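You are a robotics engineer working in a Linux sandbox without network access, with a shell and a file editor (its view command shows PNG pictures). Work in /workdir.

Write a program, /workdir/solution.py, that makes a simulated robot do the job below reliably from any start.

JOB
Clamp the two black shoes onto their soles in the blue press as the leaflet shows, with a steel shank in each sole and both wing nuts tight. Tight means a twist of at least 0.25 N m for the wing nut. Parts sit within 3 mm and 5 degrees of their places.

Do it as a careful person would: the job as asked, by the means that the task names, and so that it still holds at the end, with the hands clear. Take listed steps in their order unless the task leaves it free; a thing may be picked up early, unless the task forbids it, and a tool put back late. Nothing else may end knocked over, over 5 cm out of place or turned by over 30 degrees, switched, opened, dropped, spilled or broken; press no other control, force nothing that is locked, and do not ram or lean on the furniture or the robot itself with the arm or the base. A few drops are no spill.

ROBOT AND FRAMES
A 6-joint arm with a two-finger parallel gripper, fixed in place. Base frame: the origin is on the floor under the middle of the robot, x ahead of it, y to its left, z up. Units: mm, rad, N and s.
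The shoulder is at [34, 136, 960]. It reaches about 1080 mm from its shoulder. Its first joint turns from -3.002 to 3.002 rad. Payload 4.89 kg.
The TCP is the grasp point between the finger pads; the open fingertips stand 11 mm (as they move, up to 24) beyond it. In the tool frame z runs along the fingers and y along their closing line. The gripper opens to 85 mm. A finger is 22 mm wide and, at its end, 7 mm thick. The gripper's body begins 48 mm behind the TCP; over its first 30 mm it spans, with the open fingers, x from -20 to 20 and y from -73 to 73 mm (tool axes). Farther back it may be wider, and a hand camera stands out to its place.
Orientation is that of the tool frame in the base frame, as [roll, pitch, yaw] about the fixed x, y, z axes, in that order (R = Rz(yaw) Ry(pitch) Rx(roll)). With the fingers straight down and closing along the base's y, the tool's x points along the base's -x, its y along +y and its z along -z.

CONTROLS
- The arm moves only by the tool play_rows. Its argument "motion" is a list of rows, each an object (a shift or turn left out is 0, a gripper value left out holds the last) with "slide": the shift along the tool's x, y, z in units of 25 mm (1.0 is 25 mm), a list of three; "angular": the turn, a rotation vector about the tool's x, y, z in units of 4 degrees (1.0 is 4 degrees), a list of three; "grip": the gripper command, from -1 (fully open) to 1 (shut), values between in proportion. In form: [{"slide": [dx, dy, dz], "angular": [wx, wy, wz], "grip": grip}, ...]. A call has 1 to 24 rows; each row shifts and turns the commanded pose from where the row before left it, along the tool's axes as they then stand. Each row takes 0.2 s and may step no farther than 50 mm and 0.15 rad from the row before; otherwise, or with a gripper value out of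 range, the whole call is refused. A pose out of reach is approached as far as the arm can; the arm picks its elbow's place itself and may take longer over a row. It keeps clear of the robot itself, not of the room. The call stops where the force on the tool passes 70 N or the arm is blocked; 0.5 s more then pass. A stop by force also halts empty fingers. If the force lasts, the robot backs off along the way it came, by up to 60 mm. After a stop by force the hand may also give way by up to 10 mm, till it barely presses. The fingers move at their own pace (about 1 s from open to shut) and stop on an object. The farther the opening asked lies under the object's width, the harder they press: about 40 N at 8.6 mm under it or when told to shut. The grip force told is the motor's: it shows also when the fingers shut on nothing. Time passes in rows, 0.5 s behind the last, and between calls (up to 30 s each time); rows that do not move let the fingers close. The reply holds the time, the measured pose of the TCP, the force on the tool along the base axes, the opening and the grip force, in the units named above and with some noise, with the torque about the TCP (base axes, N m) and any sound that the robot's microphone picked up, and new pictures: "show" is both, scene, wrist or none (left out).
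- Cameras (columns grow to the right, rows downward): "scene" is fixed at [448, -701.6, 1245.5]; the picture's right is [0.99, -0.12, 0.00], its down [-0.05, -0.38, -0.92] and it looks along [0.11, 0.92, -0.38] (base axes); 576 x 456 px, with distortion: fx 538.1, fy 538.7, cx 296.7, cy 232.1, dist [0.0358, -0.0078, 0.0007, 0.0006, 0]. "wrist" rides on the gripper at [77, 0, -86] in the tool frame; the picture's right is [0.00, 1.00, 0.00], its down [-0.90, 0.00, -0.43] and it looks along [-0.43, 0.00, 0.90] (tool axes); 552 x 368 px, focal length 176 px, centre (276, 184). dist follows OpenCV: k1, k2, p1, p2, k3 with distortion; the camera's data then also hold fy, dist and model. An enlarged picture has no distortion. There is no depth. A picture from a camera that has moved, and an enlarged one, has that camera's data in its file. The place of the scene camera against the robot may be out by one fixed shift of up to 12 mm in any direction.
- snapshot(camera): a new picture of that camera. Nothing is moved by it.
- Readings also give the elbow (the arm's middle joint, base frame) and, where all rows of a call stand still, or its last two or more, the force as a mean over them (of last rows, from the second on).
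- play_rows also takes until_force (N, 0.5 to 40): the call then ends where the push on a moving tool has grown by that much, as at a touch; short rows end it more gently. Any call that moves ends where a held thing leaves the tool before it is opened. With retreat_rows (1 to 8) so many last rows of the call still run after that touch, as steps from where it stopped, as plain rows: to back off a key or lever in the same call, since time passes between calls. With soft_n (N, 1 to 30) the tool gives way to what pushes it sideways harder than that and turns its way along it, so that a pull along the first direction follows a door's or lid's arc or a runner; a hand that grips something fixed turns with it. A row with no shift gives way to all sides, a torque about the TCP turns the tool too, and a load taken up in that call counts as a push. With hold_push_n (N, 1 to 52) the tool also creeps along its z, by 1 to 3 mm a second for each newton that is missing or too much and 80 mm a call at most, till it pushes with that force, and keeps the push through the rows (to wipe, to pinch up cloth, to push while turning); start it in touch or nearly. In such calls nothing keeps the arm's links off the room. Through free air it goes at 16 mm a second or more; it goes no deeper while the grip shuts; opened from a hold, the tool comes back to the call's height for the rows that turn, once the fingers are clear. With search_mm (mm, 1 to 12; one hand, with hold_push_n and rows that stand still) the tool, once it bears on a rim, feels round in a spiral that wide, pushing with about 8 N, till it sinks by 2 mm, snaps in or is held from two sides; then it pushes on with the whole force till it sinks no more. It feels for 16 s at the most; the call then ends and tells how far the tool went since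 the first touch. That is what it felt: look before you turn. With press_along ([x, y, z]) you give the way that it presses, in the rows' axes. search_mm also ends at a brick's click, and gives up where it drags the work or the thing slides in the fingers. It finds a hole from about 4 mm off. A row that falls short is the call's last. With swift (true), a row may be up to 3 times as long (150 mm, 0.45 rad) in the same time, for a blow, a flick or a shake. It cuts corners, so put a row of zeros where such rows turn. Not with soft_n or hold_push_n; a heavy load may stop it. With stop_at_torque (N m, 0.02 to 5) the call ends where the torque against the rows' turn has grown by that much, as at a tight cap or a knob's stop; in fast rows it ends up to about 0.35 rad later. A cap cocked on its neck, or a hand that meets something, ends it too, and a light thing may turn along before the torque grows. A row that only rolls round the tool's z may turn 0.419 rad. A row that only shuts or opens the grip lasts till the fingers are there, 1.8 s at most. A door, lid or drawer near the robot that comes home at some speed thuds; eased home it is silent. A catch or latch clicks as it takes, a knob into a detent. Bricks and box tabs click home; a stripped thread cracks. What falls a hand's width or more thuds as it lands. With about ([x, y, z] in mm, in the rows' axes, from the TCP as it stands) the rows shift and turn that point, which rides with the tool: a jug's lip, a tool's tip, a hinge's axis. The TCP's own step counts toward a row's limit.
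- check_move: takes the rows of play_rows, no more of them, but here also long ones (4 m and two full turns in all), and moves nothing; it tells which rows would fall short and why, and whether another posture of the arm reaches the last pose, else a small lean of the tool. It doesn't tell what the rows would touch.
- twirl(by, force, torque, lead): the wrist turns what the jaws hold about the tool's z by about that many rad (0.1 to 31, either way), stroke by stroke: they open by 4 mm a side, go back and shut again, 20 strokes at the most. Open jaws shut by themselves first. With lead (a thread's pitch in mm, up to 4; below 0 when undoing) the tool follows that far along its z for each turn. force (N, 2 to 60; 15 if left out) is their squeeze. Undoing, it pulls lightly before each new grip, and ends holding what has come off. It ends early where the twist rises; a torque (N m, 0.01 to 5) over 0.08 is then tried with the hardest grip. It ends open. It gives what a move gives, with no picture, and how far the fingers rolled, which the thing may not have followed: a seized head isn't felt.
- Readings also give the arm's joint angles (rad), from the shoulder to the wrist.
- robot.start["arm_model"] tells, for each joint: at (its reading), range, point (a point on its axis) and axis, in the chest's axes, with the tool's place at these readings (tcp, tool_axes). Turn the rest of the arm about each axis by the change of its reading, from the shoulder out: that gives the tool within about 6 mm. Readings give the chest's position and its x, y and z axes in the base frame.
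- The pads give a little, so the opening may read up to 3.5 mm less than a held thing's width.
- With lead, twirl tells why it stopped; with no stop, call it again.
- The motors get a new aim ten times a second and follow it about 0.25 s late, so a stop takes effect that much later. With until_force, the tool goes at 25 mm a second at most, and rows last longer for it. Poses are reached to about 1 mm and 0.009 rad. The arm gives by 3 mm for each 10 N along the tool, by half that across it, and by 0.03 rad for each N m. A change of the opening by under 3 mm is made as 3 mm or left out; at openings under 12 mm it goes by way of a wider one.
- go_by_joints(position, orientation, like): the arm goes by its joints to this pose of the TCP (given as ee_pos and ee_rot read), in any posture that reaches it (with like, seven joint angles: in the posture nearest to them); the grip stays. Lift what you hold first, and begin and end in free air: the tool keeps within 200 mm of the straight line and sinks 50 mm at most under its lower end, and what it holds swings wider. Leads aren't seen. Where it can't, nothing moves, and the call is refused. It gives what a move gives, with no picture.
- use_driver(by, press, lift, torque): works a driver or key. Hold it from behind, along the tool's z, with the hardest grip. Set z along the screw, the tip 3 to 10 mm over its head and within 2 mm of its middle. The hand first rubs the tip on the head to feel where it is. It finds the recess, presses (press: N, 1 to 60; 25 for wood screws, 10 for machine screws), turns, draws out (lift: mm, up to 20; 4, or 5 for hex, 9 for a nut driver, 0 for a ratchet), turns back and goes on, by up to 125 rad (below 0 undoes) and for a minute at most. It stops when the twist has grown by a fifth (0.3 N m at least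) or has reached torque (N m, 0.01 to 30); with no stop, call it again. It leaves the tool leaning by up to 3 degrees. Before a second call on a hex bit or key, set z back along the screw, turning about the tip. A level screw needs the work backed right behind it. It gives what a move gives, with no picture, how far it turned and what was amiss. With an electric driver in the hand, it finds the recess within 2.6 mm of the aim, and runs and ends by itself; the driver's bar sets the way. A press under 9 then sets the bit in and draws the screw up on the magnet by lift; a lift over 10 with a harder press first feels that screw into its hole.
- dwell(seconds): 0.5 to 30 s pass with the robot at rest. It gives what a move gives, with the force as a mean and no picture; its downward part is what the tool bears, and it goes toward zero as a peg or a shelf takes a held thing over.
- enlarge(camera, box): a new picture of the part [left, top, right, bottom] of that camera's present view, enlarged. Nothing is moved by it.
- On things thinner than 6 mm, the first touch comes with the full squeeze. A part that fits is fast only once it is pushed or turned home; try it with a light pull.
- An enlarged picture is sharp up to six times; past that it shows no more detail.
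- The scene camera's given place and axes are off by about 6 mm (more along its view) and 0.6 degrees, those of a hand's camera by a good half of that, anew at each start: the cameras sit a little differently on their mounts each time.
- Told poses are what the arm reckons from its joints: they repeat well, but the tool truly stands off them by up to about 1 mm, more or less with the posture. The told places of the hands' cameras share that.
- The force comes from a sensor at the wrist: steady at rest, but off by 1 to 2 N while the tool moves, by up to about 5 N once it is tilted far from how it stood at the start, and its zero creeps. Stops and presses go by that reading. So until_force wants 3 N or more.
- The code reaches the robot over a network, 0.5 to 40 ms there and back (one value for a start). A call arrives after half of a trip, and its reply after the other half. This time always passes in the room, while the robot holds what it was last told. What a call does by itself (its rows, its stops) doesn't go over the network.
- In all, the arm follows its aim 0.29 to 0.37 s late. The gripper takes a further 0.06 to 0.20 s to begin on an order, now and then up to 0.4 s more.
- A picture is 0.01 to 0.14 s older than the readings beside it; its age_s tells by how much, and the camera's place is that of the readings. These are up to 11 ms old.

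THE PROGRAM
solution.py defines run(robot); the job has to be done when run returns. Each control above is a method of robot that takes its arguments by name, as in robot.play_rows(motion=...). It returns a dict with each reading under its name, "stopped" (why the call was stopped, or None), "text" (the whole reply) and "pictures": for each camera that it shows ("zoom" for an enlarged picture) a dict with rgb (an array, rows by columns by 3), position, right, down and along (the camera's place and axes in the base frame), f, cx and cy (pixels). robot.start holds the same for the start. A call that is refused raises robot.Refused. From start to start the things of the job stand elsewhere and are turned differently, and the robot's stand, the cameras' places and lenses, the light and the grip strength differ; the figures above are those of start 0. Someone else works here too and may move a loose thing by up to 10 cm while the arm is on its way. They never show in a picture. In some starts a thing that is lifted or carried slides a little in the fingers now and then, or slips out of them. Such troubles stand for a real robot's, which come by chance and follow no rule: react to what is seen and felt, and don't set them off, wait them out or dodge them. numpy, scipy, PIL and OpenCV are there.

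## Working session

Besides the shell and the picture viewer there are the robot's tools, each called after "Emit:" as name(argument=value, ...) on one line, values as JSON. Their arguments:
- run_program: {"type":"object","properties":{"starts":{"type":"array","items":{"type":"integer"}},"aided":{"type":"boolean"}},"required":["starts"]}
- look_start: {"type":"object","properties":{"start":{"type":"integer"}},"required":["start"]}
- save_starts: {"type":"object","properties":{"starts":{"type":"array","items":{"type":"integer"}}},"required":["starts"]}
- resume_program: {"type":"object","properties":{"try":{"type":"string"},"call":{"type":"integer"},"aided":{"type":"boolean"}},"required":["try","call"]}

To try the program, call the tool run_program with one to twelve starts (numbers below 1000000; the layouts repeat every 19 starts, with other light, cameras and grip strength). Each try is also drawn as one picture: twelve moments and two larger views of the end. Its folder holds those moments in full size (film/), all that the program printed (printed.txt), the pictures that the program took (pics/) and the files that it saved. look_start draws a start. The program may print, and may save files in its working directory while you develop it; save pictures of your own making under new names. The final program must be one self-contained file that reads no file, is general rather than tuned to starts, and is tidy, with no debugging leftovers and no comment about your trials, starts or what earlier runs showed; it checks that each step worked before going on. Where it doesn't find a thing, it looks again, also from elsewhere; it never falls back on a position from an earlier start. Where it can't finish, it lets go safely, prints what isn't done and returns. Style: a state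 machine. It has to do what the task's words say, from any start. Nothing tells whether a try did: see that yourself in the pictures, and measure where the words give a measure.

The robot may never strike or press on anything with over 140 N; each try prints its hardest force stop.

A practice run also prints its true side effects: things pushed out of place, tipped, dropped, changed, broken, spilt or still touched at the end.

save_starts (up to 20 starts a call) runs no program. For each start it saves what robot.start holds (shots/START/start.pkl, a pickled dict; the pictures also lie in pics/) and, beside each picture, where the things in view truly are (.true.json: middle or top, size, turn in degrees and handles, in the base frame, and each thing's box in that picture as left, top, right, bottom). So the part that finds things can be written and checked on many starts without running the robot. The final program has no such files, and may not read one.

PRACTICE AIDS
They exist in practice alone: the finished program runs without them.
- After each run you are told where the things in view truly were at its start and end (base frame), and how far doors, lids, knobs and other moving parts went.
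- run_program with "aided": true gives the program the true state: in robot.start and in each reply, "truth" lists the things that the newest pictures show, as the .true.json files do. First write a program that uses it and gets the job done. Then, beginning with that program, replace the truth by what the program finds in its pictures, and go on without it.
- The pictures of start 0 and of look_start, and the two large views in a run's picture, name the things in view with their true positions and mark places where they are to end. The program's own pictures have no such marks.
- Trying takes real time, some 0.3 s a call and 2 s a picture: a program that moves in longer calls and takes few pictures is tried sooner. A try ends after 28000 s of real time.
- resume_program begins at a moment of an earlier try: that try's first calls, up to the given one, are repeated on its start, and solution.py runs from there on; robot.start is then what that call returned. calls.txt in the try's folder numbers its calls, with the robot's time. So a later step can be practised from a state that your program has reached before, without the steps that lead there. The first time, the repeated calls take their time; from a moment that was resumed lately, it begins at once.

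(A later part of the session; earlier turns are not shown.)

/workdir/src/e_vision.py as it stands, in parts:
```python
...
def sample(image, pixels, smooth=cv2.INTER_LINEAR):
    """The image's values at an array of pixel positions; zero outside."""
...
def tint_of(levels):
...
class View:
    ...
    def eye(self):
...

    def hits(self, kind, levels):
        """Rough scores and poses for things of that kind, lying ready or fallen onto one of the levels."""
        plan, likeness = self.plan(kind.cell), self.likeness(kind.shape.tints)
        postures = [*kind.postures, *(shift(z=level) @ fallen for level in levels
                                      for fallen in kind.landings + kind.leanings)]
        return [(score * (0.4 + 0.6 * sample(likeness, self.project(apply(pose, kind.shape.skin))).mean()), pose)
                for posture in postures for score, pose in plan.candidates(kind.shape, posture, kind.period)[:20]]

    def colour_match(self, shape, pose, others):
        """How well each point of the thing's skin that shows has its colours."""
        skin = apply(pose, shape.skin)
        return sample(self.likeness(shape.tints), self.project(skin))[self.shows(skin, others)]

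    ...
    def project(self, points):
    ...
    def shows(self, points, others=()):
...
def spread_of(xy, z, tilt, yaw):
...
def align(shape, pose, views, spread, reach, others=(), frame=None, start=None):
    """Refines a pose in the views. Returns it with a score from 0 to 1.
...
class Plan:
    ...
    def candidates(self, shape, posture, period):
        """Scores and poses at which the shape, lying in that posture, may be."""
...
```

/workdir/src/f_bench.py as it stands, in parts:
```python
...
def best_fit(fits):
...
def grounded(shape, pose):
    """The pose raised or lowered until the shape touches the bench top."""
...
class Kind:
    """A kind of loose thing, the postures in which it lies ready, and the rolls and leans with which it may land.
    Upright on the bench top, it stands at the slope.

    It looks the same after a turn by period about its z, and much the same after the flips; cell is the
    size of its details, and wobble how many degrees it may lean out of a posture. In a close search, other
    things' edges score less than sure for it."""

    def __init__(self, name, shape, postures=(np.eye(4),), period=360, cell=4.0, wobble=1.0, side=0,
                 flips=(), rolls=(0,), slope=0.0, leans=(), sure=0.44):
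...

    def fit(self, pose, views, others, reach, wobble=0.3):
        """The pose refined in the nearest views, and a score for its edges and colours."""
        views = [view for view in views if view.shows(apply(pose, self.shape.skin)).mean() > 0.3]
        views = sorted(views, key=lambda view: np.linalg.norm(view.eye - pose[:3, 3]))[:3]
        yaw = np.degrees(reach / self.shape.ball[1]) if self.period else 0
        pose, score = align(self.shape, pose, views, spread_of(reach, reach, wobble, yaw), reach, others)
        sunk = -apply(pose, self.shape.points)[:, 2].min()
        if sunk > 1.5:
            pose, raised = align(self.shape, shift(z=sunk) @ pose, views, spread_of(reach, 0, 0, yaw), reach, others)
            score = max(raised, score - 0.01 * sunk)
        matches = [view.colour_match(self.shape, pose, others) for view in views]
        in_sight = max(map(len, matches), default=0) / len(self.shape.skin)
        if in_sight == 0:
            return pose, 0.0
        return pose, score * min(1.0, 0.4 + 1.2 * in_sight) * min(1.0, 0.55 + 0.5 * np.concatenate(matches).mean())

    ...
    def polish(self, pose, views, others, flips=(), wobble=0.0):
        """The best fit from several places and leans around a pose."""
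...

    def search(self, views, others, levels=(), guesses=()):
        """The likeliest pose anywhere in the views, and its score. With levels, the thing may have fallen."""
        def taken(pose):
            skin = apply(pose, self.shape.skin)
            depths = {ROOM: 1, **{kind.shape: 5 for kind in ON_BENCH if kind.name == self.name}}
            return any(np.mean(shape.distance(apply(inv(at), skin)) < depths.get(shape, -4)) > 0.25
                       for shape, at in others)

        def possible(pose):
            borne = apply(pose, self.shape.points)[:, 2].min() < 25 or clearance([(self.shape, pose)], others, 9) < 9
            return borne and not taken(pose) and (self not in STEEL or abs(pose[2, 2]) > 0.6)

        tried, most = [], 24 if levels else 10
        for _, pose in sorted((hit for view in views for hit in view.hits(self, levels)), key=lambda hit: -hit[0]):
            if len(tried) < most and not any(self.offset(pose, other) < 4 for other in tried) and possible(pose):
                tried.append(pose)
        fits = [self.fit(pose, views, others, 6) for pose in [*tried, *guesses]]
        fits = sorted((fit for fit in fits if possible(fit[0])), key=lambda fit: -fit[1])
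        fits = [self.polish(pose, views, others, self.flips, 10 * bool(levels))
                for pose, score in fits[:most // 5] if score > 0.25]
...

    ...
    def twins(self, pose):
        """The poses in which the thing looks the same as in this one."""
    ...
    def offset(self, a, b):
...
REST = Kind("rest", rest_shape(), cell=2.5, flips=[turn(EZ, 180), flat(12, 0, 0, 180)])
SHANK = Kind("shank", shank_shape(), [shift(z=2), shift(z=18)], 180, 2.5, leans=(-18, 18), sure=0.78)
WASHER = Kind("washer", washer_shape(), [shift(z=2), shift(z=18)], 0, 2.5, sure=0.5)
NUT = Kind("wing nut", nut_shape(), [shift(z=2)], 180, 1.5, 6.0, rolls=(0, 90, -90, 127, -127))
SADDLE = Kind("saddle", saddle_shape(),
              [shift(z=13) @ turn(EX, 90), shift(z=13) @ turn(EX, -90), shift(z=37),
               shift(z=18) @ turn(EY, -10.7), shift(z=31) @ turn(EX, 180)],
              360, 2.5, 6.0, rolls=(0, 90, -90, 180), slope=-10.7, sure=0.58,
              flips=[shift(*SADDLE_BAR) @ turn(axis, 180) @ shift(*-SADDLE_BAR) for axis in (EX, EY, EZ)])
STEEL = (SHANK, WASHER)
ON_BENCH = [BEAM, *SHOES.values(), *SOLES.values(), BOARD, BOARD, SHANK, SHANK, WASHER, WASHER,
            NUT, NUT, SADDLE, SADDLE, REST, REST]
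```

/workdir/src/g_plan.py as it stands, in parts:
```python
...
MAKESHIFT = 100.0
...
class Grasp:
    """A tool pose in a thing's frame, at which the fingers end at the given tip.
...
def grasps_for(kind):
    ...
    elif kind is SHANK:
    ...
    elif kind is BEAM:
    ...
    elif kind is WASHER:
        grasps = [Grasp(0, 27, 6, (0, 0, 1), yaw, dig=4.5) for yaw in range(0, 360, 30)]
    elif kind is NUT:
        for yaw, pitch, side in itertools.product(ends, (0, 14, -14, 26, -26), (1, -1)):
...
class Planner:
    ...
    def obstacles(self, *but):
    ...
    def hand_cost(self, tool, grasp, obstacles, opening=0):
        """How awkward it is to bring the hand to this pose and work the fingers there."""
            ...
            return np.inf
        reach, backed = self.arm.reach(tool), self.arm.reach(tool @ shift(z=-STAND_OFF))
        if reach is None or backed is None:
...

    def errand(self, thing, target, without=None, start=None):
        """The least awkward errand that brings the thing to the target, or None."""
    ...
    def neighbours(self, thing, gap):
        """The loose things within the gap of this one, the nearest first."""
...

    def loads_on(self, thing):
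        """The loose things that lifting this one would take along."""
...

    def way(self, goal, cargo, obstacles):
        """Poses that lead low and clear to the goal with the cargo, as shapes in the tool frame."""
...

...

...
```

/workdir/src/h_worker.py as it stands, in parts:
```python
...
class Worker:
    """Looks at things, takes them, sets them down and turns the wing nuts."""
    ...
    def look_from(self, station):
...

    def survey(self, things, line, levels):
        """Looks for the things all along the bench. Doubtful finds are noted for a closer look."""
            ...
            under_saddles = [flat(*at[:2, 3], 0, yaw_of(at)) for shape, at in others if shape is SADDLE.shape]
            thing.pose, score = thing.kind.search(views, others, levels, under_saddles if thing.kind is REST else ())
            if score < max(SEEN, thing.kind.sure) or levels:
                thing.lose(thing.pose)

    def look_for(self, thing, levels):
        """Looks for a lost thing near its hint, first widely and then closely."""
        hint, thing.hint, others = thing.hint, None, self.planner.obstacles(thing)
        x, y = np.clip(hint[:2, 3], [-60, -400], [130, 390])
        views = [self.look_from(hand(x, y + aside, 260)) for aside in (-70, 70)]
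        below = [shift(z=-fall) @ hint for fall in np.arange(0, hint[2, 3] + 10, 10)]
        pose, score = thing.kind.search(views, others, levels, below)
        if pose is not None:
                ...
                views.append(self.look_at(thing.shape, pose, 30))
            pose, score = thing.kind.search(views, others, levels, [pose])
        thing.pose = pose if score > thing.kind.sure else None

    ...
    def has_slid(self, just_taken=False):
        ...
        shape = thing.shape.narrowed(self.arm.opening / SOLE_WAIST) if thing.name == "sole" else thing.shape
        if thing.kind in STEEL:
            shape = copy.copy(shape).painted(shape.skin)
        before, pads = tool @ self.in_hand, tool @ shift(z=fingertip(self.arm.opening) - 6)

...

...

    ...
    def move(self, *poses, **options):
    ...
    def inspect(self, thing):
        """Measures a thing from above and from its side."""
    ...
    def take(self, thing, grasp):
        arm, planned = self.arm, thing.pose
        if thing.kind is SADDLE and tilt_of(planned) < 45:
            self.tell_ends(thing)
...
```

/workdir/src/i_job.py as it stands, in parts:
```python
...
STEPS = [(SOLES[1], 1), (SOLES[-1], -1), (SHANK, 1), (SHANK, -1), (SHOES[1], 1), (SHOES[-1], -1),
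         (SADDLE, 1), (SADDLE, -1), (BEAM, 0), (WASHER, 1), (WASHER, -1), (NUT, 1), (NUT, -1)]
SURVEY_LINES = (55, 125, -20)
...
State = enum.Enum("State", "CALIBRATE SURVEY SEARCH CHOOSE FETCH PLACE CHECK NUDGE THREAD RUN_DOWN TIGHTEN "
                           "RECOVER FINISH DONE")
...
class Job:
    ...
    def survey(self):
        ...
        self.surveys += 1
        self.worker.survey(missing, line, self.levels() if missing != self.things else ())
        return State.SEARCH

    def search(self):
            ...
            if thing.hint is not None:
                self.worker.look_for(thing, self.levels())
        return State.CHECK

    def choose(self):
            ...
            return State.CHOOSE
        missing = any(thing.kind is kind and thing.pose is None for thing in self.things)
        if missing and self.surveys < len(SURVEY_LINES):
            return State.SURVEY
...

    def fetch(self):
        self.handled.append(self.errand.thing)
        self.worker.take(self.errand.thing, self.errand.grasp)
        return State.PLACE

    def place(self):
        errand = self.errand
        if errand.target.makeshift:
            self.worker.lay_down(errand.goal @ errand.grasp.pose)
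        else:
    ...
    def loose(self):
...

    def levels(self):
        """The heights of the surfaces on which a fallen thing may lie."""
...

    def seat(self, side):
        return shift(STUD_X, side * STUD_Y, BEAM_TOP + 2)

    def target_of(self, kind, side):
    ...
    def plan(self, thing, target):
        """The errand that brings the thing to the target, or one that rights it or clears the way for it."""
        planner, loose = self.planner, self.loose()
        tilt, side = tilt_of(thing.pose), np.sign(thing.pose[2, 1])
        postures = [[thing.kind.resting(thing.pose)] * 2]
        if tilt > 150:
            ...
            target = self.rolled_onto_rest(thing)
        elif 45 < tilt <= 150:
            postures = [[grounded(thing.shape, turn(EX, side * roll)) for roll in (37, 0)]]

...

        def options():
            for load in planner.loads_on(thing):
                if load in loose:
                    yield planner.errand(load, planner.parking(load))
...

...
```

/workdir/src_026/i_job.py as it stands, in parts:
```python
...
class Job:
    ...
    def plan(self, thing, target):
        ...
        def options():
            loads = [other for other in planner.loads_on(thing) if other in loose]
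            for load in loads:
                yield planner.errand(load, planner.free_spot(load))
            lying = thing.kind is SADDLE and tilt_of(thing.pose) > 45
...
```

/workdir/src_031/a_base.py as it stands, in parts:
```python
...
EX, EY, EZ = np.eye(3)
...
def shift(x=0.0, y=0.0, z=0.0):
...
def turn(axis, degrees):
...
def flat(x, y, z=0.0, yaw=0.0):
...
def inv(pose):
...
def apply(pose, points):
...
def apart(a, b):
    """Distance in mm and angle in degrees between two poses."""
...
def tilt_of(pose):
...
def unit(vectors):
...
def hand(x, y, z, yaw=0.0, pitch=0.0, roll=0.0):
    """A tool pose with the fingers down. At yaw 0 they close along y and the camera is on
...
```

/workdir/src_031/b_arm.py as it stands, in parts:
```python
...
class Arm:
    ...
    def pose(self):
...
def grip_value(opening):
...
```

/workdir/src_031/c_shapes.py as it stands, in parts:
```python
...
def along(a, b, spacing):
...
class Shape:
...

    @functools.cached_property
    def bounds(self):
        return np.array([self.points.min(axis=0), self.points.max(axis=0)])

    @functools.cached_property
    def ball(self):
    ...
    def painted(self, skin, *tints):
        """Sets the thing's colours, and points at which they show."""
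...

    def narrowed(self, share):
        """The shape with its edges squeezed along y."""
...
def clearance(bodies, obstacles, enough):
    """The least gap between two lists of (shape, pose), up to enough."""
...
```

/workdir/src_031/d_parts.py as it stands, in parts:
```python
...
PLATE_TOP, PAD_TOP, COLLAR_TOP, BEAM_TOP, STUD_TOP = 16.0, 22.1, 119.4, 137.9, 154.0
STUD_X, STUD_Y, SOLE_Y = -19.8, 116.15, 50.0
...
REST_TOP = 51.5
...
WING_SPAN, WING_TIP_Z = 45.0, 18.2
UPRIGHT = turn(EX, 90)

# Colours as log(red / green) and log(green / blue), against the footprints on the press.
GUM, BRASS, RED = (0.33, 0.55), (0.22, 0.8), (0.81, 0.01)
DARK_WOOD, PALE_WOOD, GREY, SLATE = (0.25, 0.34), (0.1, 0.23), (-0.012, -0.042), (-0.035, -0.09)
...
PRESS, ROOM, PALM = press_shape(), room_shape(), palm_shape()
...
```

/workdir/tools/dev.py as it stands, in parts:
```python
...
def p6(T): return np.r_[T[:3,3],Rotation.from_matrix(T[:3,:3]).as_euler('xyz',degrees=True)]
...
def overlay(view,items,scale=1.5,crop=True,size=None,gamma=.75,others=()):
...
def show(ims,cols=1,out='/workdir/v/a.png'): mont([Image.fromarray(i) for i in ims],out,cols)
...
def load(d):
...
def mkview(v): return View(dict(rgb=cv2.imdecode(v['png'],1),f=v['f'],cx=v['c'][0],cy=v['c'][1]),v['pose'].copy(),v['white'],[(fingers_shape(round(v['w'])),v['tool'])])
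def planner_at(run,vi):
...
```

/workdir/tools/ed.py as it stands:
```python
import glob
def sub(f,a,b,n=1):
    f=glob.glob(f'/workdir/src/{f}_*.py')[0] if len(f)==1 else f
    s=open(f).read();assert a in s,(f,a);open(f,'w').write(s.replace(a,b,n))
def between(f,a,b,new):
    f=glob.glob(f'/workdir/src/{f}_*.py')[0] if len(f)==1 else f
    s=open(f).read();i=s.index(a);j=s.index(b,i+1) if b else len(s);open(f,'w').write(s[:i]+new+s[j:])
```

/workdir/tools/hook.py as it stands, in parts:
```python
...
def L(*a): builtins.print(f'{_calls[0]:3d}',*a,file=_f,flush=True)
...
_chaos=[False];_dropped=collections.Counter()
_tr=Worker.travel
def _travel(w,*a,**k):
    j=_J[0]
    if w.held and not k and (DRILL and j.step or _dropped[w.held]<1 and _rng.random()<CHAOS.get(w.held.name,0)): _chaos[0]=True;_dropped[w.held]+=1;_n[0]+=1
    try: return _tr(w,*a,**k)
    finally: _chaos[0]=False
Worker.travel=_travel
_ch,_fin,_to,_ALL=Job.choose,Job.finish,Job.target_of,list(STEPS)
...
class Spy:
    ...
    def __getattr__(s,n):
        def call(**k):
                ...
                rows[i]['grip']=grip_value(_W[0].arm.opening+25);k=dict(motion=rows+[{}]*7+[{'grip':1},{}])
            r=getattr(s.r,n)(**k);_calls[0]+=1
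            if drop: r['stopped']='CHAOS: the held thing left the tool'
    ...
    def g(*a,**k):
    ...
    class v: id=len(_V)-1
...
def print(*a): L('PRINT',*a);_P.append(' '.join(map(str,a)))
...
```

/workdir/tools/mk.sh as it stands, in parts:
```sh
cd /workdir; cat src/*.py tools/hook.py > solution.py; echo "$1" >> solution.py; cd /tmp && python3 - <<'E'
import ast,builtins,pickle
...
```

```bash
cd /workdir; ls tools; sed -n 80,100p tools/dev.py; for r in 026 027 028 029 030 031 032 033; do echo $r $(cat runs/${r}_*/log.txt | grep -c SOUGHT) $(cat runs/${r}_*/log.txt | grep -c "NOT FOUND"); done; cat tools/es2.py; du -sh runs; df -h . | tail -1
```

```text
collect.py
dev.py
ed.py
es.sh
es2.py
evalsurvey.py
ex.py
explore1.py
fin.py
hook.py
ih.py
lay.py
lg.py
lg.sh
m0.py
m1.py
m2.py
m3.py
m4.py
m5.py
mk.sh
mm.py
mont.py
ms.py
ph.py
pl.py
putshoe.py
sv.py
sw.py
tr.sh
def planner_at(run,vi):
    V,F=load(run);v=V[vi];d=glob.glob(f'/workdir/runs/{run}*')[0]
    class R: start=pickle.load(open(f'/workdir/shots/{int(d.split("start")[1])%19}/start.pkl','rb'))
    j=Job(R);a=j.arm;a.frame=v['frame'];a.aim=v['tool'];T=a.frame@a.aim
    a.reading=dict(R.start,ee_pos=T[:3,3],ee_rot=Rotation.from_matrix(T[:3,:3]).as_euler('xyz'),width=v['w'])
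    q=a.kinematics.solve(T)
    if q is not None: a.reading['joint angles']=q
    for t,p in zip(j.things,v['things']): t.pose=p
    j.worker.mount=v['mount']
    return j
026 0 0
027 120 7
028 1 0
029 73 1
030 22 13
031 20 7
032 0 0
033 37 9
# es2.py RUNS : redo the first survey offline; prints low scores, errors and the best false score for a third saddle
exec(open('/workdir/tools/dev.py').read())
from multiprocessing import Pool
def one(d):
    V,F=load(d);vs=[mkview(v) for v in V[:7]];j=planner_at(d[5:],0);Fi=inv(V[0]['frame']);out=[]
    tr={(t['name'],tuple(t['centre'])) for v in V[:7] for t in v['truth'] or [] if 'tilt' in t}
    KEY={'sole':'gum','shoe':'black','saddle':'press saddle'}
    for t in j.things: t.pose=None
    for t in j.things:
        others=j.planner.obstacles(t)
        us=[flat(*at[:2,3],0,yaw_of(at)) for s,at in others if s is SADDLE.shape]
        p,s=t.kind.search(vs,others,(),us if t.kind is REST else ())
        e=99 if p is None else min([np.linalg.norm(apply(Fi,c)-apply(p,t.shape.bounds.mean(0))) for n,c in tr if KEY.get(t.name,t.name) in n],default=99)
        if s<.6 or e>4: out.append(f'{t.name} {s:.2f} e{e:.0f}')
        t.pose=p if s>SEEN else None
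    for k in (SADDLE,REST): out.append(f'false {k.name} {k.search(vs,j.planner.obstacles())[1]:.2f}')
    return d[5:]+' '+'; '.join(out)
D=sorted(sum([glob.glob(f'runs/{a}*') for a in sys.argv[1:]],[]))
for r in Pool(2).imap(one,D): print(r,flush=True)
6.3G	runs
/dev/vda        252G  8.0G   74G  10% /cat: 'runs/032_*/log.txt': No such file or directory
cat: 'runs/032_*/log.txt': No such file or directory
```

```bash
cd /workdir; mkdir -p cases; cat > tools/mkcases.py <<'E'
# mkcases.py RUNS : stores the wide views of each look_for as cases/NAME.pkl
exec(open('/workdir/tools/dev.py').read())
KEY={'sole':'gum','shoe':'black','saddle':'press saddle'}
n=collections.Counter()
for d in sorted(sum([glob.glob(f'runs/{a}*') for a in sys.argv[1:]],[])):
    try: V,F=load(d)
    except Exception: continue
    last=[]
    for name,si,T,ids in F:
        if len(ids) not in (2,4) or ids!=list(range(ids[0],ids[0]+len(ids))): continue
        if not all(abs(V[i]['tool'][2,3]-260)<3 for i in ids): continue
        k=ON_BENCH[si];Fi=inv(V[ids[0]]['frame']);th=V[ids[0]]['things']
        tr={tuple(t['centre']):t for i in ids for t in V[i]['truth'] or [] if 'tilt' in t and KEY.get(k.name,k.name) in t['name']}
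        known=[apply(p,kk.shape.bounds.mean(0)) for kk,p in zip(ON_BENCH,th) if p is not None and kk.name==k.name]
        tr=[(apply(Fi,c),t['tilt']) for c,t in tr.items() if all(np.linalg.norm(apply(Fi,c)-q)>12 for q in known)]
        vs=[mkview(V[i]) for i in ids]
        tr=[t for t in tr if any(v.shows(t[0][None])[0] for v in vs)]
        if not tr or any(np.allclose(tr[0][0],l,atol=1) for l in last): continue
        last.append(tr[0][0])
        pickle.dump((si,[V[i] for i in ids],th,tr,T),open(f'cases/{d[5:8]}_{d.split("start")[1]}_{ids[0]}_{k.name.split()[-1]}.pkl','wb'));n[k.name]+=1
print(n)
E
cat > tools/lf.py <<'E'
# lf.py PATTERN [code] : wide search on stored cases
exec(open('/workdir/tools/dev.py').read())
from multiprocessing import Pool
cv2.setNumThreads(1)
LV=globals().get('LEVELS',(0,20.1))
exec(sys.argv[2] if len(sys.argv)>2 else '')
def one(f):
    si,V,th,tr,T=pickle.load(open(f,'rb'));k=ON_BENCH[si];t0=time.process_time()
    others=[(PRESS,np.eye(4)),(ROOM,np.eye(4))]+[(kk.shape,p) for kk,p in zip(ON_BENCH,th) if p is not None]
    p,s=k.search([mkview(v) for v in V],others,LV)
    e=lambda p:99 if p is None else min(np.linalg.norm(c-apply(p,k.shape.bounds.mean(0))) for c,_ in tr)
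    return f[6:-4],e(p),s,e(T),tr,time.process_time()-t0
R=Pool(2).map(one,sorted(sum([glob.glob(f'cases/*{a}*') for a in sys.argv[1].split(',')],[])),1)
for n,e,s,e0,tr,t in R:
    if e>12: print(n,f'e{e:.0f} s{s:.2f} then e{e0:.0f}',tr[0][0].round().astype(int),tr[0][1])
for k in sorted({r[0].split('_')[-1] for r in R}):
    r=[x for x in R if x[0].endswith(k)];print(k,sum(x[1]<=12 for x in r),'/',len(r),f'{np.mean([x[5] for x in r]):.1f}s',end='; ')
print()
E
export OMP_NUM_THREADS=1 OPENBLAS_NUM_THREADS=1; python3 tools/mkcases.py 027 029 030 031 033; time python3 tools/lf.py _
```

```text
Counter({'saddle': 27, 'wing nut': 26, 'shoe': 22, 'sole': 11, 'shank': 9, 'washer': 7, 'beam': 5, 'rest': 1})
027_117_104_shank e809 s0.53 then e803 [-288  105 -739] 0
027_132_123_washer e99 s0.00 then e1 [ -20 -117  139] 0
029_201_187_shoe e31 s0.54 then e31 [ 99 432  64] 17
030_209_152_washer e115 s0.45 then e1 [-20 117 140] 0
030_214_125_shoe e23 s0.36 then e212 [ -1 -48  67] 0
030_214_129_saddle e54 s0.47 then e54 [ -2 -49  89] 0
031_227_109_washer e121 s0.45 then e1 [-21 116 139] 0
033_223_146_beam e125 s0.40 then e125 [  5  32 128] 0
033_223_166_saddle e99 s0.00 then e41 [-5 68 87] 5
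033_225_163_saddle e18 s0.49 then e18 [  43 -447   49] 98
033_232_156_washer e133 s0.52 then e133 [ -21 -119  150] 108
beam 4 / 5 3.4s; nut 26 / 26 4.9s; rest 1 / 1 4.2s; saddle 24 / 27 8.3s; shank 8 / 9 2.1s; shoe 20 / 22 4.6s; sole 11 / 11 4.1s; washer 3 / 7 1.1s; 
real	4m37.349s
user	9m5.956s
sys	0m0.698s
```

```bash
cd /workdir; cp -r src src_033; cat > /tmp/e1.py <<'E'
exec(open('/workdir/tools/ed.py').read())
between('e','    def hits(self, kind, levels):','    def colour_match(','''    def hits(self, kind, fallen):
        """Rough scores and poses for things of that kind, lying ready or fallen."""
        plan = self.plan(kind.cell)
        landed = [shift(z=level) @ posture for level in LEVELS for posture in kind.landings + kind.leanings]
        return [hit for posture in [*kind.postures, *(landed if fallen else ())]
                for hit in plan.candidates(kind.shape, posture, kind.period or 180 * (tilt_of(posture) > 1))[:20]]

''')
sub('e','def colour_match(self, shape, pose, others):','def colour_match(self, shape, pose, others=()):')
sub('d','UPRIGHT = turn(EX, 90)\n','''UPRIGHT = turn(EX, 90)
# About the heights at which a fallen thing may come to lie.
LEVELS = (0, PAD_TOP - 2, 45, 70, 97, COLLAR_TOP, BEAM_TOP)
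''')
sub('f','''    def search(self, views, others, levels=(), guesses=()):
        """The likeliest pose anywhere in the views, and its score. With levels, the thing may have fallen."""
''','''    def search(self, views, others, fallen=False, guesses=()):
        """The likeliest pose anywhere in the views, and its score."""
        def promise(hit):
            matches = np.concatenate([view.colour_match(self.shape, hit[1]) for view in views])
            return hit[0] * (0.4 + 0.6 * matches.sum() / max(len(matches), 1))

''')
sub('f','24 if levels else 10','24 if fallen else 10')
sub('f','view.hits(self, levels)), key=lambda hit: -hit[0])','view.hits(self, fallen)), key=promise, reverse=True)')
sub('f','10 * bool(levels)','10 * fallen')
E
python3 /tmp/e1.py; sed -i "s/^LV=.*/LV=True/" tools/lf.py; export OMP_NUM_THREADS=1 OPENBLAS_NUM_THREADS=1; time python3 tools/lf.py beam,washer,033_22*saddle,030_214
```

```text
030_214_125_shoe e102 s0.36 then e212 [ -1 -48  67] 0
030_214_129_saddle e101 s0.41 then e54 [ -2 -49  89] 0
033_225_163_saddle e18 s0.49 then e18 [  43 -447   49] 98
033_232_156_washer e133 s0.52 then e133 [ -21 -119  150] 108
beam 5 / 5 4.6s; saddle 12 / 14 17.2s; shank 1 / 1 3.2s; shoe 0 / 1 6.1s; washer 6 / 7 1.7s; 
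real	2m24.058s
user	4m44.331s
sys	0m0.434s
```

```bash
cd /workdir; cat > /tmp/e2.py <<'E'
exec(open('/workdir/tools/ed.py').read())
between('f','        def possible(pose):','        tried, most','''        def possible(pose):
            steep = self in STEEL and abs(pose[2, 2]) < 0.6
            low = apply(pose, self.shape.points)[:, 2].min() < 25 and not steep
            gap = 3 if steep else 9
            return not (steep and self is SHANK or taken(pose)) and (low or clearance([(self.shape, pose)], others, gap) < gap)

''')
sub('f','0, 2.5, sure=0.5)','0, 2.5, leans=(-72, -38, 38, 72), sure=0.5)')
E
python3 /tmp/e2.py; export OMP_NUM_THREADS=1 OPENBLAS_NUM_THREADS=1; python3 tools/lf.py washer;  python3 tools/lf.py washer "WASHER.cell=1.5"; python3 tools/sv.py 033_start232 2 552 v156 v157 v154 v155
```

```text
033_232_156_washer e202 s0.53 then e133 [ -21 -119  150] 108
washer 6 / 7 4.3s; 
033_232_156_washer e201 s0.54 then e133 [ -21 -119  150] 108
washer 6 / 7 8.1s; 
```

View /workdir/v/a.png

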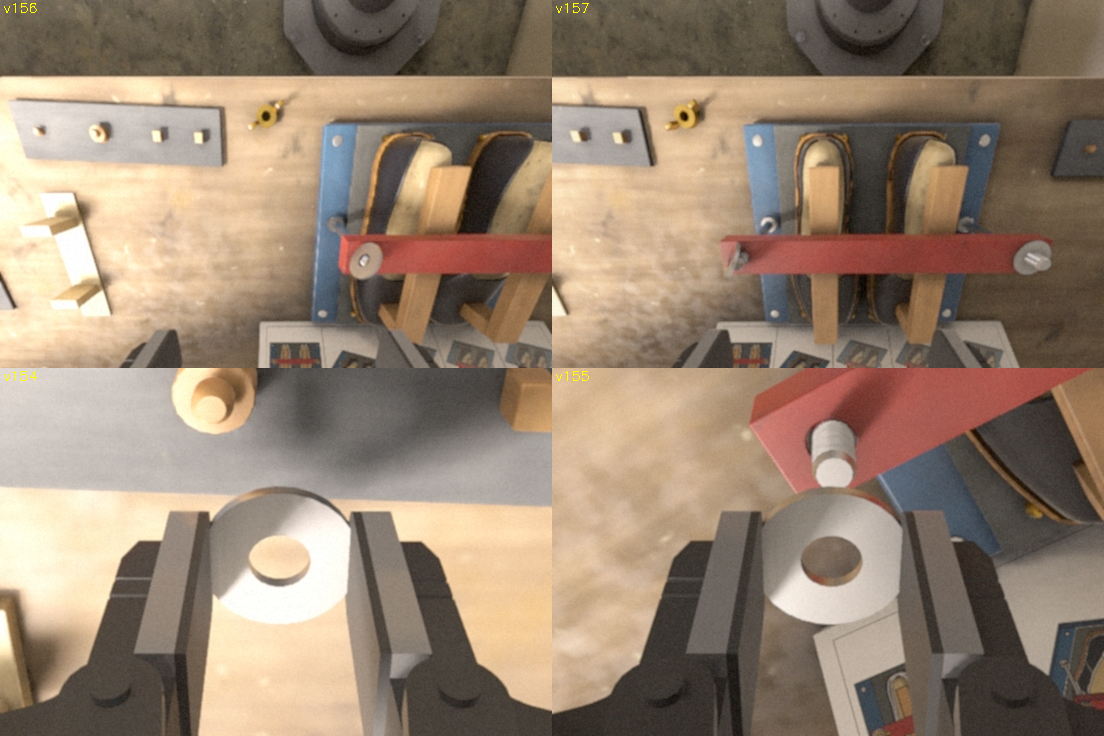

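```bash
cd /workdir; cat > /tmp/t.py <<'E'
exec(open('/workdir/tools/dev.py').read())
si,V,th,tr,T=pickle.load(open('cases/033_232_156_washer.pkl','rb'));k=WASHER
others=[(PRESS,np.eye(4)),(ROOM,np.eye(4))]+[(kk.shape,p) for kk,p in zip(ON_BENCH,th) if p is not None]
vs=[mkview(v) for v in V]
for tints in ((GREY,),(GREY,PALE_WOOD),()):
  k.shape.tints=tints
  fits=[k.fit(flat(STUD_X,-STUD_Y,STUD_TOP-3,yaw)@shift(3)@turn(EY,70),vs,others,6) for yaw in range(0,360,30)]
  print([round(f[1],2) for f in fits])
  p,s=k.polish(best_fit(fits)[0],vs,others,(),10);print(p6(p),s,[tint_of(sample(v.levels,v.project(apply(p,k.shape.skin)))).mean(0)-v.white for v in vs])
show([overlay(v,[(k.shape,p)],6,others=others) for v in vs],2)
E
python3 /tmp/t.py
```

```text
[np.float64(0.14), np.float64(0.12), np.float64(0.17), np.float64(0.17), np.float64(0.07), np.float64(0.1), np.float64(0.12), np.float64(0.17), np.float64(0.19), np.float64(0.16), np.float64(0.08), np.float64(0.08)]
[ -21.54 -118.75  151.06   -0.17   70.02 -120.16] 0.19121179258568405 [array([0.12, 0.06], dtype=float32), array([0.24, 0.03], dtype=float32)]
[np.float64(0.22), np.float64(0.15), np.float64(0.2), np.float64(0.21), np.float64(0.13), np.float64(0.14), np.float64(0.16), np.float64(0.23), np.float64(0.28), np.float64(0.2), np.float64(0.15), np.float64(0.14)]
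[ -21.54 -118.75  151.02   -0.21   70.03 -120.2 ] 0.2817812082045718 [array([0.12, 0.06], dtype=float32), array([0.24, 0.03], dtype=float32)]
[np.float64(0.4), np.float64(0.25), np.float64(0.37), np.float64(0.33), np.float64(0.33), np.float64(0.35), np.float64(0.31), np.float64(0.51), np.float64(0.66), np.float64(0.35), np.float64(0.25), np.float64(0.24)]
[ -21.56 -118.69  151.08   -0.21   70.03 -120.2 ] 0.6640595239778289 [array([0.12, 0.06], dtype=float32), array([0.24, 0.03], dtype=float32)]
```

View /workdir/v/a.png

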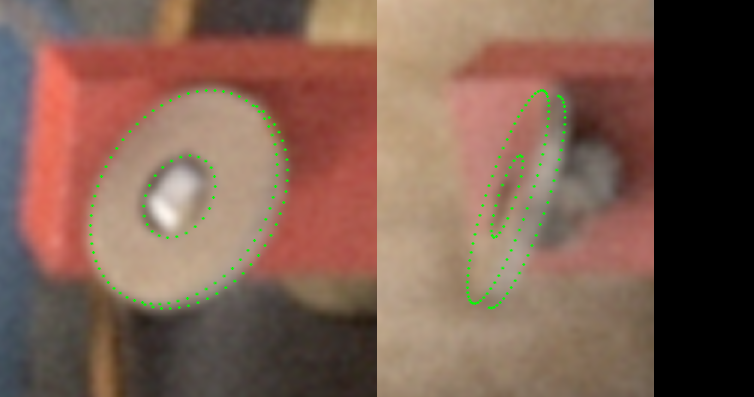

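```bash
cd /workdir; cat > /tmp/e3.py <<'E'
exec(open('/workdir/tools/ed.py').read())
sub('c','''    def narrowed(self, share):''','''    @functools.cached_property
    def colourless(self):
        return copy.copy(self).painted(self.skin)

    def narrowed(self, share):''')
between('f','    """A kind of loose thing','    def fit(','''    """A kind of loose thing, the postures in which it lies ready, the rolls and leans with which it may land,
    and the perches on which it may get caught. Upright on the bench top, it stands at the slope.

    It looks the same after a turn by period about its z, and much the same after the flips; cell is the
    size of its details, and wobble how many degrees it may lean out of a posture. In a close search, other
    things' edges score less than sure for it."""

    def __init__(self, name, shape, postures=(np.eye(4),), period=360, cell=4.0, wobble=1.0, side=0,
                 flips=(), rolls=(0,), slope=0.0, leans=(), perches=(), sure=0.44):
        self.name, self.shape, self.side, self.flips, self.sure = name, shape, side, flips, sure
        self.postures, self.perches, self.period, self.cell, self.wobble = postures, perches, period, cell, wobble
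        self.landings = [grounded(shape, turn(EX, roll) if roll else turn(EY, slope)) for roll in rolls]
        self.leanings = [grounded(shape, turn(EY, lean)) for lean in leans]

''')
between('f','    def fit(','        in_sight =','''    def fit(self, pose, views, others, reach, wobble=0.3):
        """The pose refined in the nearest views, and a score for its edges and colours.
        Slanting steel mirrors its surroundings and has no colour of its own."""
        shape = self.shape.colourless if self in STEEL and abs(pose[2, 2]) < 0.87 else self.shape
        views = [view for view in views if view.shows(apply(pose, shape.skin)).mean() > 0.3]
        views = sorted(views, key=lambda view: np.linalg.norm(view.eye - pose[:3, 3]))[:3]
        yaw = np.degrees(reach / shape.ball[1]) if self.period or tilt_of(pose) > 20 else 0
        pose, score = align(shape, pose, views, spread_of(reach, reach, wobble, yaw), reach, others)
        sunk = -apply(pose, shape.points)[:, 2].min()
        if sunk > 1.5:
            pose, raised = align(shape, shift(z=sunk) @ pose, views, spread_of(reach, 0, 0, yaw), reach, others)
            score = max(raised, score - 0.01 * sunk)
        matches = [view.colour_match(shape, pose, others) for view in views]
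''')
sub('f','default=0) / len(self.shape.skin)','default=0) / len(shape.skin)')
sub('f','for pose in [*tried, *guesses]]','for pose in [*tried, *guesses, *self.perches * fallen]]')
sub('f','leans=(-72, -38, 38, 72), sure=0.5)','''leans=(-72, -38, 38, 72), sure=0.5,
              perches=[flat(STUD_X, side * STUD_Y, STUD_TOP - 3, yaw) @ shift(3) @ turn(EY, lean)
                       for side, yaw, lean in itertools.product((1, -1), range(0, 360, 30), (38, 70))])''')
sub('g','''        grasps = [Grasp(0, 27, 6, (0, 0, 1), yaw, dig=4.5) for yaw in range(0, 360, 30)]
''','''        for posture in kind.twins(np.eye(4)):
            grasps.append(Grasp(0, 27, 6, (0, 0, 1), posture=posture, dig=4.5))
            grasps += [Grasp(MAKESHIFT, 27, 4, (pitch / 5, 0, 1), 0, pitch, posture, dig=3) for pitch in (38, -38)]
            grasps += [Grasp(MAKESHIFT + 5, 27, 4, (0, 0, -4), posture=turn(EY, lean) @ posture) for lean in (-70, -35, 35, 70)]
''')
sub('g','''        reach, backed = self.arm.reach(tool)''','''        dug = tool @ shift(z=grasp.dig)
        if grasp.dig and clearance([(shut, dug)], obstacles, 1) < 0.5 < clearance([(opened, dug)], obstacles, 1):
            return np.inf
        reach, backed = self.arm.reach(tool)''')
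between('g','    def loads_on(','    def way(','''    def loads_on(self, thing, pose):
        """The loose things that lifting this one from the pose would take along."""
        return [other for other in self.neighbours(thing, np.inf)
                if any(clearance([(thing.shape, shift(z=z) @ pose)], [(other.shape, other.pose)], 1) < -1.5
                       for z in range(6, 40, 4))]

''')
sub('h','def survey(self, things, line, levels):','def survey(self, things, line, fallen):')
sub('h','search(views, others, levels, under','search(views, others, fallen, under')
sub('h','thing.kind.sure) or levels:','thing.kind.sure) or fallen:')
sub('h','def look_for(self, thing, levels):','def look_for(self, thing):')
sub('h','''        views = [self.look_from(hand(x, y + aside, 260)) for aside in (-70, 70)]
''','''        views = [self.look_from(hand(x + ahead, y + aside, 260)) for ahead, aside in ((-20, -70), (-20, 70), (70, 0))]
''')
sub('h','[-60, -400], [130, 390])','[-40, -400], [70, 390])')
sub('h','search(views, others, levels, below)','search(views, others, True, below)')
sub('h','search(views, others, levels, [pose])','search(views, others, True, [pose])')
sub('h','''        if thing.kind in STEEL:
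            shape = copy.copy(shape).painted(shape.skin)
''','''        shape = shape.colourless if thing.kind in STEEL else shape
''')
sub('h','if thing.kind is SADDLE and tilt_of(planned) < 45:','if thing.kind is SADDLE and tilt_of(planned) < 45 and planned[2, 3] < REST_TOP:')
sub('i','line, self.levels() if missing != self.things else ())','line, fallen=missing != self.things)')
sub('i','look_for(thing, self.levels())','look_for(thing)')
between('i','    def levels(self):','    def seat(','')
sub('i','''        missing = any(thing.kind is kind and thing.pose is None for thing in self.things)
''','''        missing = any(thing.pose is None and (thing.kind is kind or self.troubles) for thing in self.things)
''')
sub('i','''    def fetch(self):
''','''    def fetch(self):
        """Takes the errand's thing. If it is to go onto a rest, that is seen to be still there first."""
        for rest in self.loose():
            if rest.kind is REST and apart(rest.pose, self.errand.outcome)[0] < REST_TOP + 15:
                planned = rest.pose
                self.worker.inspect(rest)
                if REST.offset(planned, rest.pose) > 2:
                    return State.CHOOSE
''')
sub('i','''tilt, side = tilt_of(thing.pose), np.sign(thing.pose[2, 1])''','''tilt, axis = tilt_of(thing.pose), unit(np.cross(thing.pose[2, :3], EZ))''')
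sub('i','''        elif 45 < tilt <= 150:
            postures = [[grounded(thing.shape, turn(EX, side * roll)) for roll in (37, 0)]]''','''        elif (25 if thing.kind is WASHER else 45) < tilt <= 150:
            postures = [[grounded(thing.shape, turn(axis, roll)) for roll in (37, 0)]]''')
sub('i','''            for load in planner.loads_on(thing):
''','''            for load in loads:
''')
sub('i','''        planner, loose = self.planner, self.loose()
''','''        planner, loose = self.planner, self.loose()
        loads = planner.loads_on(thing, thing.pose) + planner.loads_on(thing, target.poses[0])
''')
# hook: late drops
sub('tools/hook.py','''_tr=Worker.travel
''','''LATE={};_late=[0];MOST={}
_hv=Worker.hover
def _hover(w,goal,pts):
    if _late[0]==2:
        _late[0]=0;_chaos[0]=True;d=_rng.normal(0,5,2);L('CHAOS hover',d)
        w.arm.move(shift(*d,8)@goal) if _chaos.__setitem__(0,False) is None else 0
        _chaos[0]=True;w.move(shift(*d,6)@goal)
    return _hv(w,goal,pts)
Worker.hover=_hover
_tr=Worker.travel
''')
sub('tools/hook.py','''    try: return _tr(w,*a,**k)
''','''    elif w.held and not k and j.step and _dropped[w.held]<MOST.get(w.held.name,1) and _rng.random()<LATE.get(w.held.name,0): _late[0]=_rng.integers(1,3);_dropped[w.held]+=1
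    try: return _tr(w,*a,**k)
''')
sub('tools/hook.py','''    finally: _chaos[0]=False
''','''    finally: _chaos[0]=False;_late[0]*=_late[0]==2
''')
sub('tools/hook.py','''            r=getattr(s.r,n)(**k);_calls''','''            elif n=='play_rows' and _late[0]==1 and 1<len(k['motion'])<24 and 'slide' in k['motion'][0]:
                drop=True;_late[0]=0;rows=k['motion'];i=max(0,len(rows)-1-_rng.integers(6));rows=[dict(x) for x in rows[:i+2]]
                if i>8: s.r.play_rows(motion=rows[:i-4]);rows=rows[i-4:];i=4
                rows[i]['grip']=grip_value(_W[0].arm.opening+25);k=dict(motion=rows+[{}]*7+[{'grip':1},{}]);L('CHAOS late')
            r=getattr(s.r,n)(**k);_calls''')
E
python3 /tmp/e3.py; export OMP_NUM_THREADS=1 OPENBLAS_NUM_THREADS=1; python3 tools/lf.py washer; cat > /tmp/t.py <<'E'
exec(open('/workdir/tools/dev.py').read())
j=planner_at('033_start232',156)
th=[t for t in j.things if t.kind is WASHER and t.pose is None][0]
for st in STEPS[:10]:
    j.placed[st]=min((t for t in j.loose() if t.kind is st[0]),key=lambda t:apart(t.pose,j.target_of(*st).poses[0])[0])
for P in [flat(-21.5,-118.7,151,-120)@turn(EY,70),flat(-17,-116,151,0)@turn(EY,38),shift(-20,-85,138),shift(5,-119,16),shift(-45,-119,16),shift(-20,-153,0),shift(20,-165,0),flat(-10,-146,9,-90)@turn(EY,38),flat(-10,-141,14,-90)@turn(EY,70),shift(-60,0,22),shift(40,-50,119)]:
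    th.pose=P;t0=time.time()
    try:
        e=j.plan(th,j.target_of(WASHER,-1));print(p6(P).round(),e.thing.name,round(e.cost),p6(P@e.grasp.pose@turn(EY,180)).round(),p6(e.goal).round(),e.grasp.width,round(time.time()-t0))
    except Retry as r: print(p6(P).round(),r,round(time.time()-t0))
E
python3 /tmp/t.py
```

```text
033_232_156_washer e182 s0.69 then e133 [ -21 -119  150] 108
washer 6 / 7 4.5s; 
[ -22. -119.  151.    0.   70. -120.] washer 109 [ -22. -119.  171.   -0.    0.   60.] [ -60. -180.    8.    0.   37.   90.] 27 6
[ -17. -116.  151.    0.   38.    0.] washer 3 [  -2. -116.  171.    0.   38.    0.] [ -20. -116.  138.    0.    0.  -30.] 27 0
[-20. -85. 138.   0.   0.   0.] washer 2 [-20. -85. 163.  -0.  -0. -60.] [ -20. -116.  138.    0.    0.   30.] 27 0
[   5. -119.   16.    0.    0.    0.] the washer cannot be taken as it lies 102
[ -45. -119.   16.    0.    0.    0.] the washer cannot be taken as it lies 106
[ -20. -153.    0.    0.    0.    0.] washer 116 [ -20. -160.   27.    0.   38.  -90.] [ -20. -220.    0.    0.    0.    0.] 27 21
[  20. -165.    0.    0.    0.    0.] washer 111 [  20. -172.   27.    0.   38.  -90.] [  60. -180.    0.    0.    0.    0.] 27 11
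[ -10. -146.    9.    0.   38.  -90.] washer 4 [ -10. -161.   29.   21.   32.  -54.] [ -20. -116.  138.    0.    0.  -60.] 27 1
[ -10. -141.   14.   -0.   70.  -90.] washer 112 [ -10. -164.   30.   -0.  -32.   90.] [  20. -180.    8.    0.   37.    0.] 27 8
[-60.   0.  22.   0.   0.   0.] the washer cannot be taken as it lies 93
[ 40. -50. 119.   0.   0.   0.] washer 4 [ 40. -50. 144.   0.  -0.   0.] [ -20. -116.  138.    0.    0.  -30.] 27 0
```

```bash
cd /workdir; cat > /tmp/t2.py <<'E'
exec(open('/workdir/tools/dev.py').read())
si,V,th,tr,T=pickle.load(open('cases/033_232_156_washer.pkl','rb'));k=WASHER
others=[(PRESS,np.eye(4)),(ROOM,np.eye(4))]+[(kk.shape,p) for kk,p in zip(ON_BENCH,th) if p is not None]
vs=[mkview(v) for v in V]
p,s=k.search(vs,others,True);print(p6(p),s)
show([overlay(v,[(k.shape,p)],1,crop=False,others=others) for v in vs],2)
j=planner_at('033_start232',156);ob=j.planner.obstacles()
for P in [shift(5,-119,16),shift(-45,-119,16),shift(20,-119,16)]:
  for pitch in (25,32,38,45,52):
    print(P[:3,3],pitch,[ (yaw,round(c)) for yaw in range(0,360,15) for g in [Grasp(0,27,4,(pitch/5,0,1),0,pitch,turn(EZ,yaw),dig=3)] for c in [j.planner.hand_cost(P@g.pose,g,ob)] if c<99])
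E
python3 /tmp/t2.py
```

```text
[39.1  40.81 92.22 -0.03 71.04 89.9 ] 0.6941253399379739
[   5. -119.   16.] 25 []
[   5. -119.   16.] 32 []
[   5. -119.   16.] 38 []
[   5. -119.   16.] 45 []
[   5. -119.   16.] 52 []
[ -45. -119.   16.] 25 []
[ -45. -119.   16.] 32 [(315, 42)]
[ -45. -119.   16.] 38 []
[ -45. -119.   16.] 45 []
[ -45. -119.   16.] 52 []
[  20. -119.   16.] 25 []
[  20. -119.   16.] 32 [(240, 24)]
[  20. -119.   16.] 38 [(240, 13), (255, 25)]
[  20. -119.   16.] 45 [(240, 11), (255, 8), (270, 18)]
[  20. -119.   16.] 52 [(240, 16), (255, 7), (270, 6)]
```

View /workdir/v/a.png

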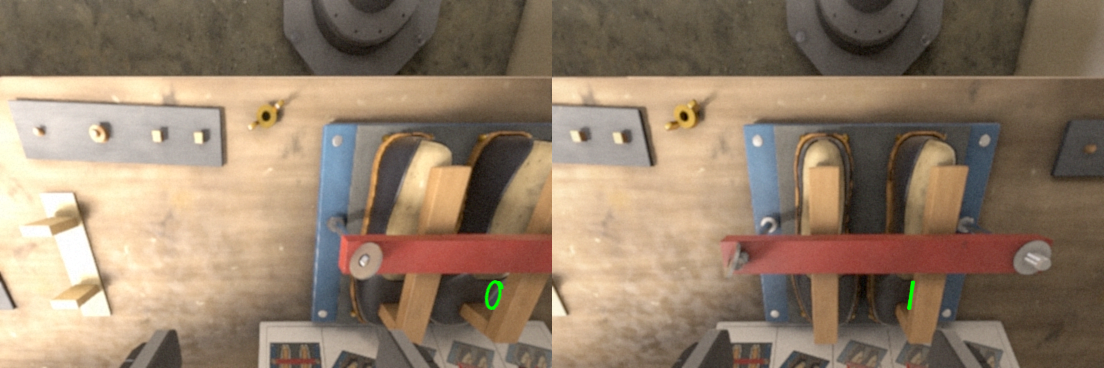

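```bash
cd /workdir; cat > /tmp/e4.py <<'E'
exec(open('/workdir/tools/ed.py').read())
sub('e','''        landed = [shift(z=level) @ posture for level in LEVELS for posture in kind.landings + kind.leanings]
''','''        landed = [shift(z=level) @ posture for level in LEVELS
                  for posture in kind.landings + kind.leanings * (level < PAD_TOP)]
''')
sub('f','''        views = [view for view in views if view.shows(apply(pose, shape.skin)).mean() > 0.3]
''','''        views = [view for view in views if view.shows(apply(pose, shape.skin)).mean() > 0.3
                 and (self not in STEEL or abs(unit(view.eye - pose[:3, 3]) @ pose[:3, 2]) > 0.2)]
''')
sub('g','''(pitch / 5, 0, 1), 0, pitch, posture, dig=3) for pitch in (38, -38)]''','''(x, 0, 1), 0, pitch, posture, dig=3)
                       for x, pitch in ((8, 30), (7, 40), (6.3, 50), (-7, -40))]''')
E
python3 /tmp/e4.py; export OMP_NUM_THREADS=1 OPENBLAS_NUM_THREADS=1; python3 tools/lf.py washer,shank; python3 tools/es2.py 033; bash tools/mk.sh "LATE.update({'saddle':.3,'beam':.3,'washer':.9,'wing nut':.6});MOST.update({'washer':3,'wing nut':2})"
```

```text
027_117_104_shank e826 s0.57 then e803 [-288  105 -739] 0
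shank 8 / 9 2.6s; washer 7 / 7 2.9s; 
UNDEFINED _rng _hover
UNDEFINED _rng _travel
UNDEFINED _rng callmultiprocessing.pool.RemoteTraceback: 
"""
Traceback (most recent call last):
  File "/workdir/tools/es2.py", line 12, in one
    p,s=t.kind.search(vs,others,(),us if t.kind is REST else ())
        ~~~~~~~~~~~~~^^^^^^^^^^^^^^^^^^^^^^^^^^^^^^^^^^^^^^^^^^^
  File "/workdir/src/f_bench.py", line 96, in search
    fits = [self.fit(pose, views, others, 6) for pose in [*tried, *guesses, *self.perches * fallen]]
                                                                             ~~~~~~~~~~~~~^~~~~~~~
TypeError: can't multiply sequence by non-int of type 'tuple'
"""

The above exception was the direct cause of the following exception:

Traceback (most recent call last):
  File "/workdir/tools/es2.py", line 19, in <module>
    for r in Pool(2).imap(one,D): print(r,flush=True)
             ~~~~~~~~~~~~^^^^^^^
TypeError: can't multiply sequence by non-int of type 'tuple'
smoke ok
```

```bash
cd /workdir; sed -i 's/others,(),us/others,False,us/' tools/es2.py; export OMP_NUM_THREADS=1 OPENBLAS_NUM_THREADS=1; python3 tools/es2.py 033 031 | cut -c1-130; sed -i 's/not in (2,4)/not in (2,3,4)/' tools/mkcases.py
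```

```text
031_start219 false saddle 0.41; false rest 0.40
031_start220 false saddle 0.44; false rest 0.30
031_start221 false saddle 0.00; false rest 0.00
031_start222 false saddle 0.38; false rest 0.00
031_start223 false saddle 0.00; false rest 0.00
031_start224 false saddle 0.00; false rest 0.40
031_start225 false saddle 0.00; false rest 0.00
031_start226 false saddle 0.30; false rest 0.00
031_start227 wing nut 0.00 e99; false saddle 0.00; false rest 0.40
031_start237 false saddle 0.41; false rest 0.36
033_start223 false saddle 0.00; false rest 0.30
033_start225 false saddle 0.00; false rest 0.00
033_start228 false saddle 0.49; false rest 0.37
033_start229 false saddle 0.37; false rest 0.00
033_start231 false saddle 0.30; false rest 0.36
033_start232 wing nut 0.42 e3; false saddle 0.38; false rest 0.00
033_start233 false saddle 0.00; false rest 0.35
033_start234 false saddle 0.48; false rest 0.00
033_start235 false saddle 0.35; false rest 0.41
033_start236 false saddle 0.00; false rest 0.38
```

```bash
cd /workdir; grep -m4 "search wing nut" runs/031_start227/log.txt runs/033_start232/log.txt | cut -c1-170; grep -m3 "wing nut" runs/031_start227/log.txt | tail -1 | cut -c1-150; bash tools/lg.sh 031_start227 | cut -c1-900
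```

```text
runs/031_start227/log.txt: 36   #11 search wing nut v [6] -93.5 526.9 0.3 -0.4 -0.1 145.0 s=0.76 | err [ 0.5 -0.  -0.1] -0.0 tilt 0
runs/031_start227/log.txt: 36   #11 search wing nut v [6] None s=0.00 
runs/031_start227/log.txt:574   #146 search wing nut v [129] -25.2 -481.3 13.4 -117.3 2.4 0.0 s=0.37 | err [ 139.1 -355.2   -2.5] -41.0 tilt 0
runs/031_start227/log.txt:580   #147 search wing nut v [131] -163.7 -117.7 1.0 0.2 -0.1 41.0 s=0.75 | err [ 0.8 -1.1  0.5] 0.0 tilt 0
runs/033_start232/log.txt: 36   #11 search wing nut v [6] -131.0 -196.7 0.4 0.1 -0.7 123.1 s=0.65 | err [-0.1 -0.2 -0.4] -0.9 tilt 0
runs/033_start232/log.txt: 36   #12 search wing nut v [6] -152.1 340.6 3.2 -7.1 6.1 -9.4 s=0.42 | err [ 1.3 -1.2  2.3] 56.5 tilt 0
runs/033_start232/log.txt: 42   #17 search wing nut v [8] -151.9 342.0 2.1 0.3 -0.1 113.6 s=0.74 | err [ 0.2 -0.9  1.3] -0.4 tilt 0
runs/033_start232/log.txt: 48   #18 search wing nut v [10] -151.7 342.1 0.9 -0.7 0.5 113.8 s=0.70 | err [ 0.2 -0.9  0.1] -0.3 tilt 0
574   #146 search wing nut v [129] -25.2 -481.3 13.4 -117.3 2.4 0.0 s=0.37 | err [ 139.1 -355.2   -2.5] -41.0 tilt 0
 36 TAKE sole 66 260 0; 53 #21 SLID 0.77 0.8 [-0.6 -0.2 0.6 -0.8 -0.0 0.4] sole s=0.64 | err [-0.6 0.5 -0.2] 0.1 tilt 0; 69 TAKE sole 64 -257 -0;105 TAKE shank -121 -267 17;138 TAKE shank -111 407 18;170 TAKE shoe 64 364 -0;205 TAKE shoe 64 -364 -0;238 TAKE saddle 105 479 11;278 TAKE saddle 17 449 36;318 TAKE saddle 151 -512 13;337 #95 SLID 0.68 5.9 [-0.4 -0.2 6.8 -0.1 0.6 -0.3] saddle s=0.57 | err [-2.4 -4.1 -3.3] 0.3 tilt 44;359 TAKE saddle 45 -461 36;390 #107 SLID 0.79 0.8 [0.7 -0.0 -0.2 0.0 -0.2 0.0] saddle s=0.67 | err [ 0.1 -0. -1. ] -0.0 tilt 0;411 TAKE beam -18 172 9;446 TAKE washer -108 323 19;480 TAKE washer -20 115 138;493 RETRY the washer has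 nearly slipped out of the fingers;496 RETRY the arm stopped: stopped in row 1: the force on the;515 SOUGHT washer [-21 116 146] true ([-21, 116, 139], 0) found 0 | err [0.5 0. 0.1] -0.0 ;520 TAKE washer -119 -352 18;586 SOUGHT wing nut [
```

```bash
cd /workdir; python3 - <<'E'
exec(open('/workdir/tools/ed.py').read())
sub('i','''        missing = any(thing.pose is None and (thing.kind is kind or self.troubles) for thing in self.things)
        if missing and self.surveys < len(SURVEY_LINES):''','''        missing = [thing.kind for thing in self.things if thing.pose is None]
        if missing and (kind in missing or self.troubles or not self.placed) and self.surveys < len(SURVEY_LINES):''')
E
bash tools/mk.sh "LATE.update({'saddle':.3,'beam':.3,'washer':.9,'wing nut':.6});MOST.update({'washer':3,'wing nut':2})" | tail -1
```

```text
UNDEFINED _rng callsmoke ok
```

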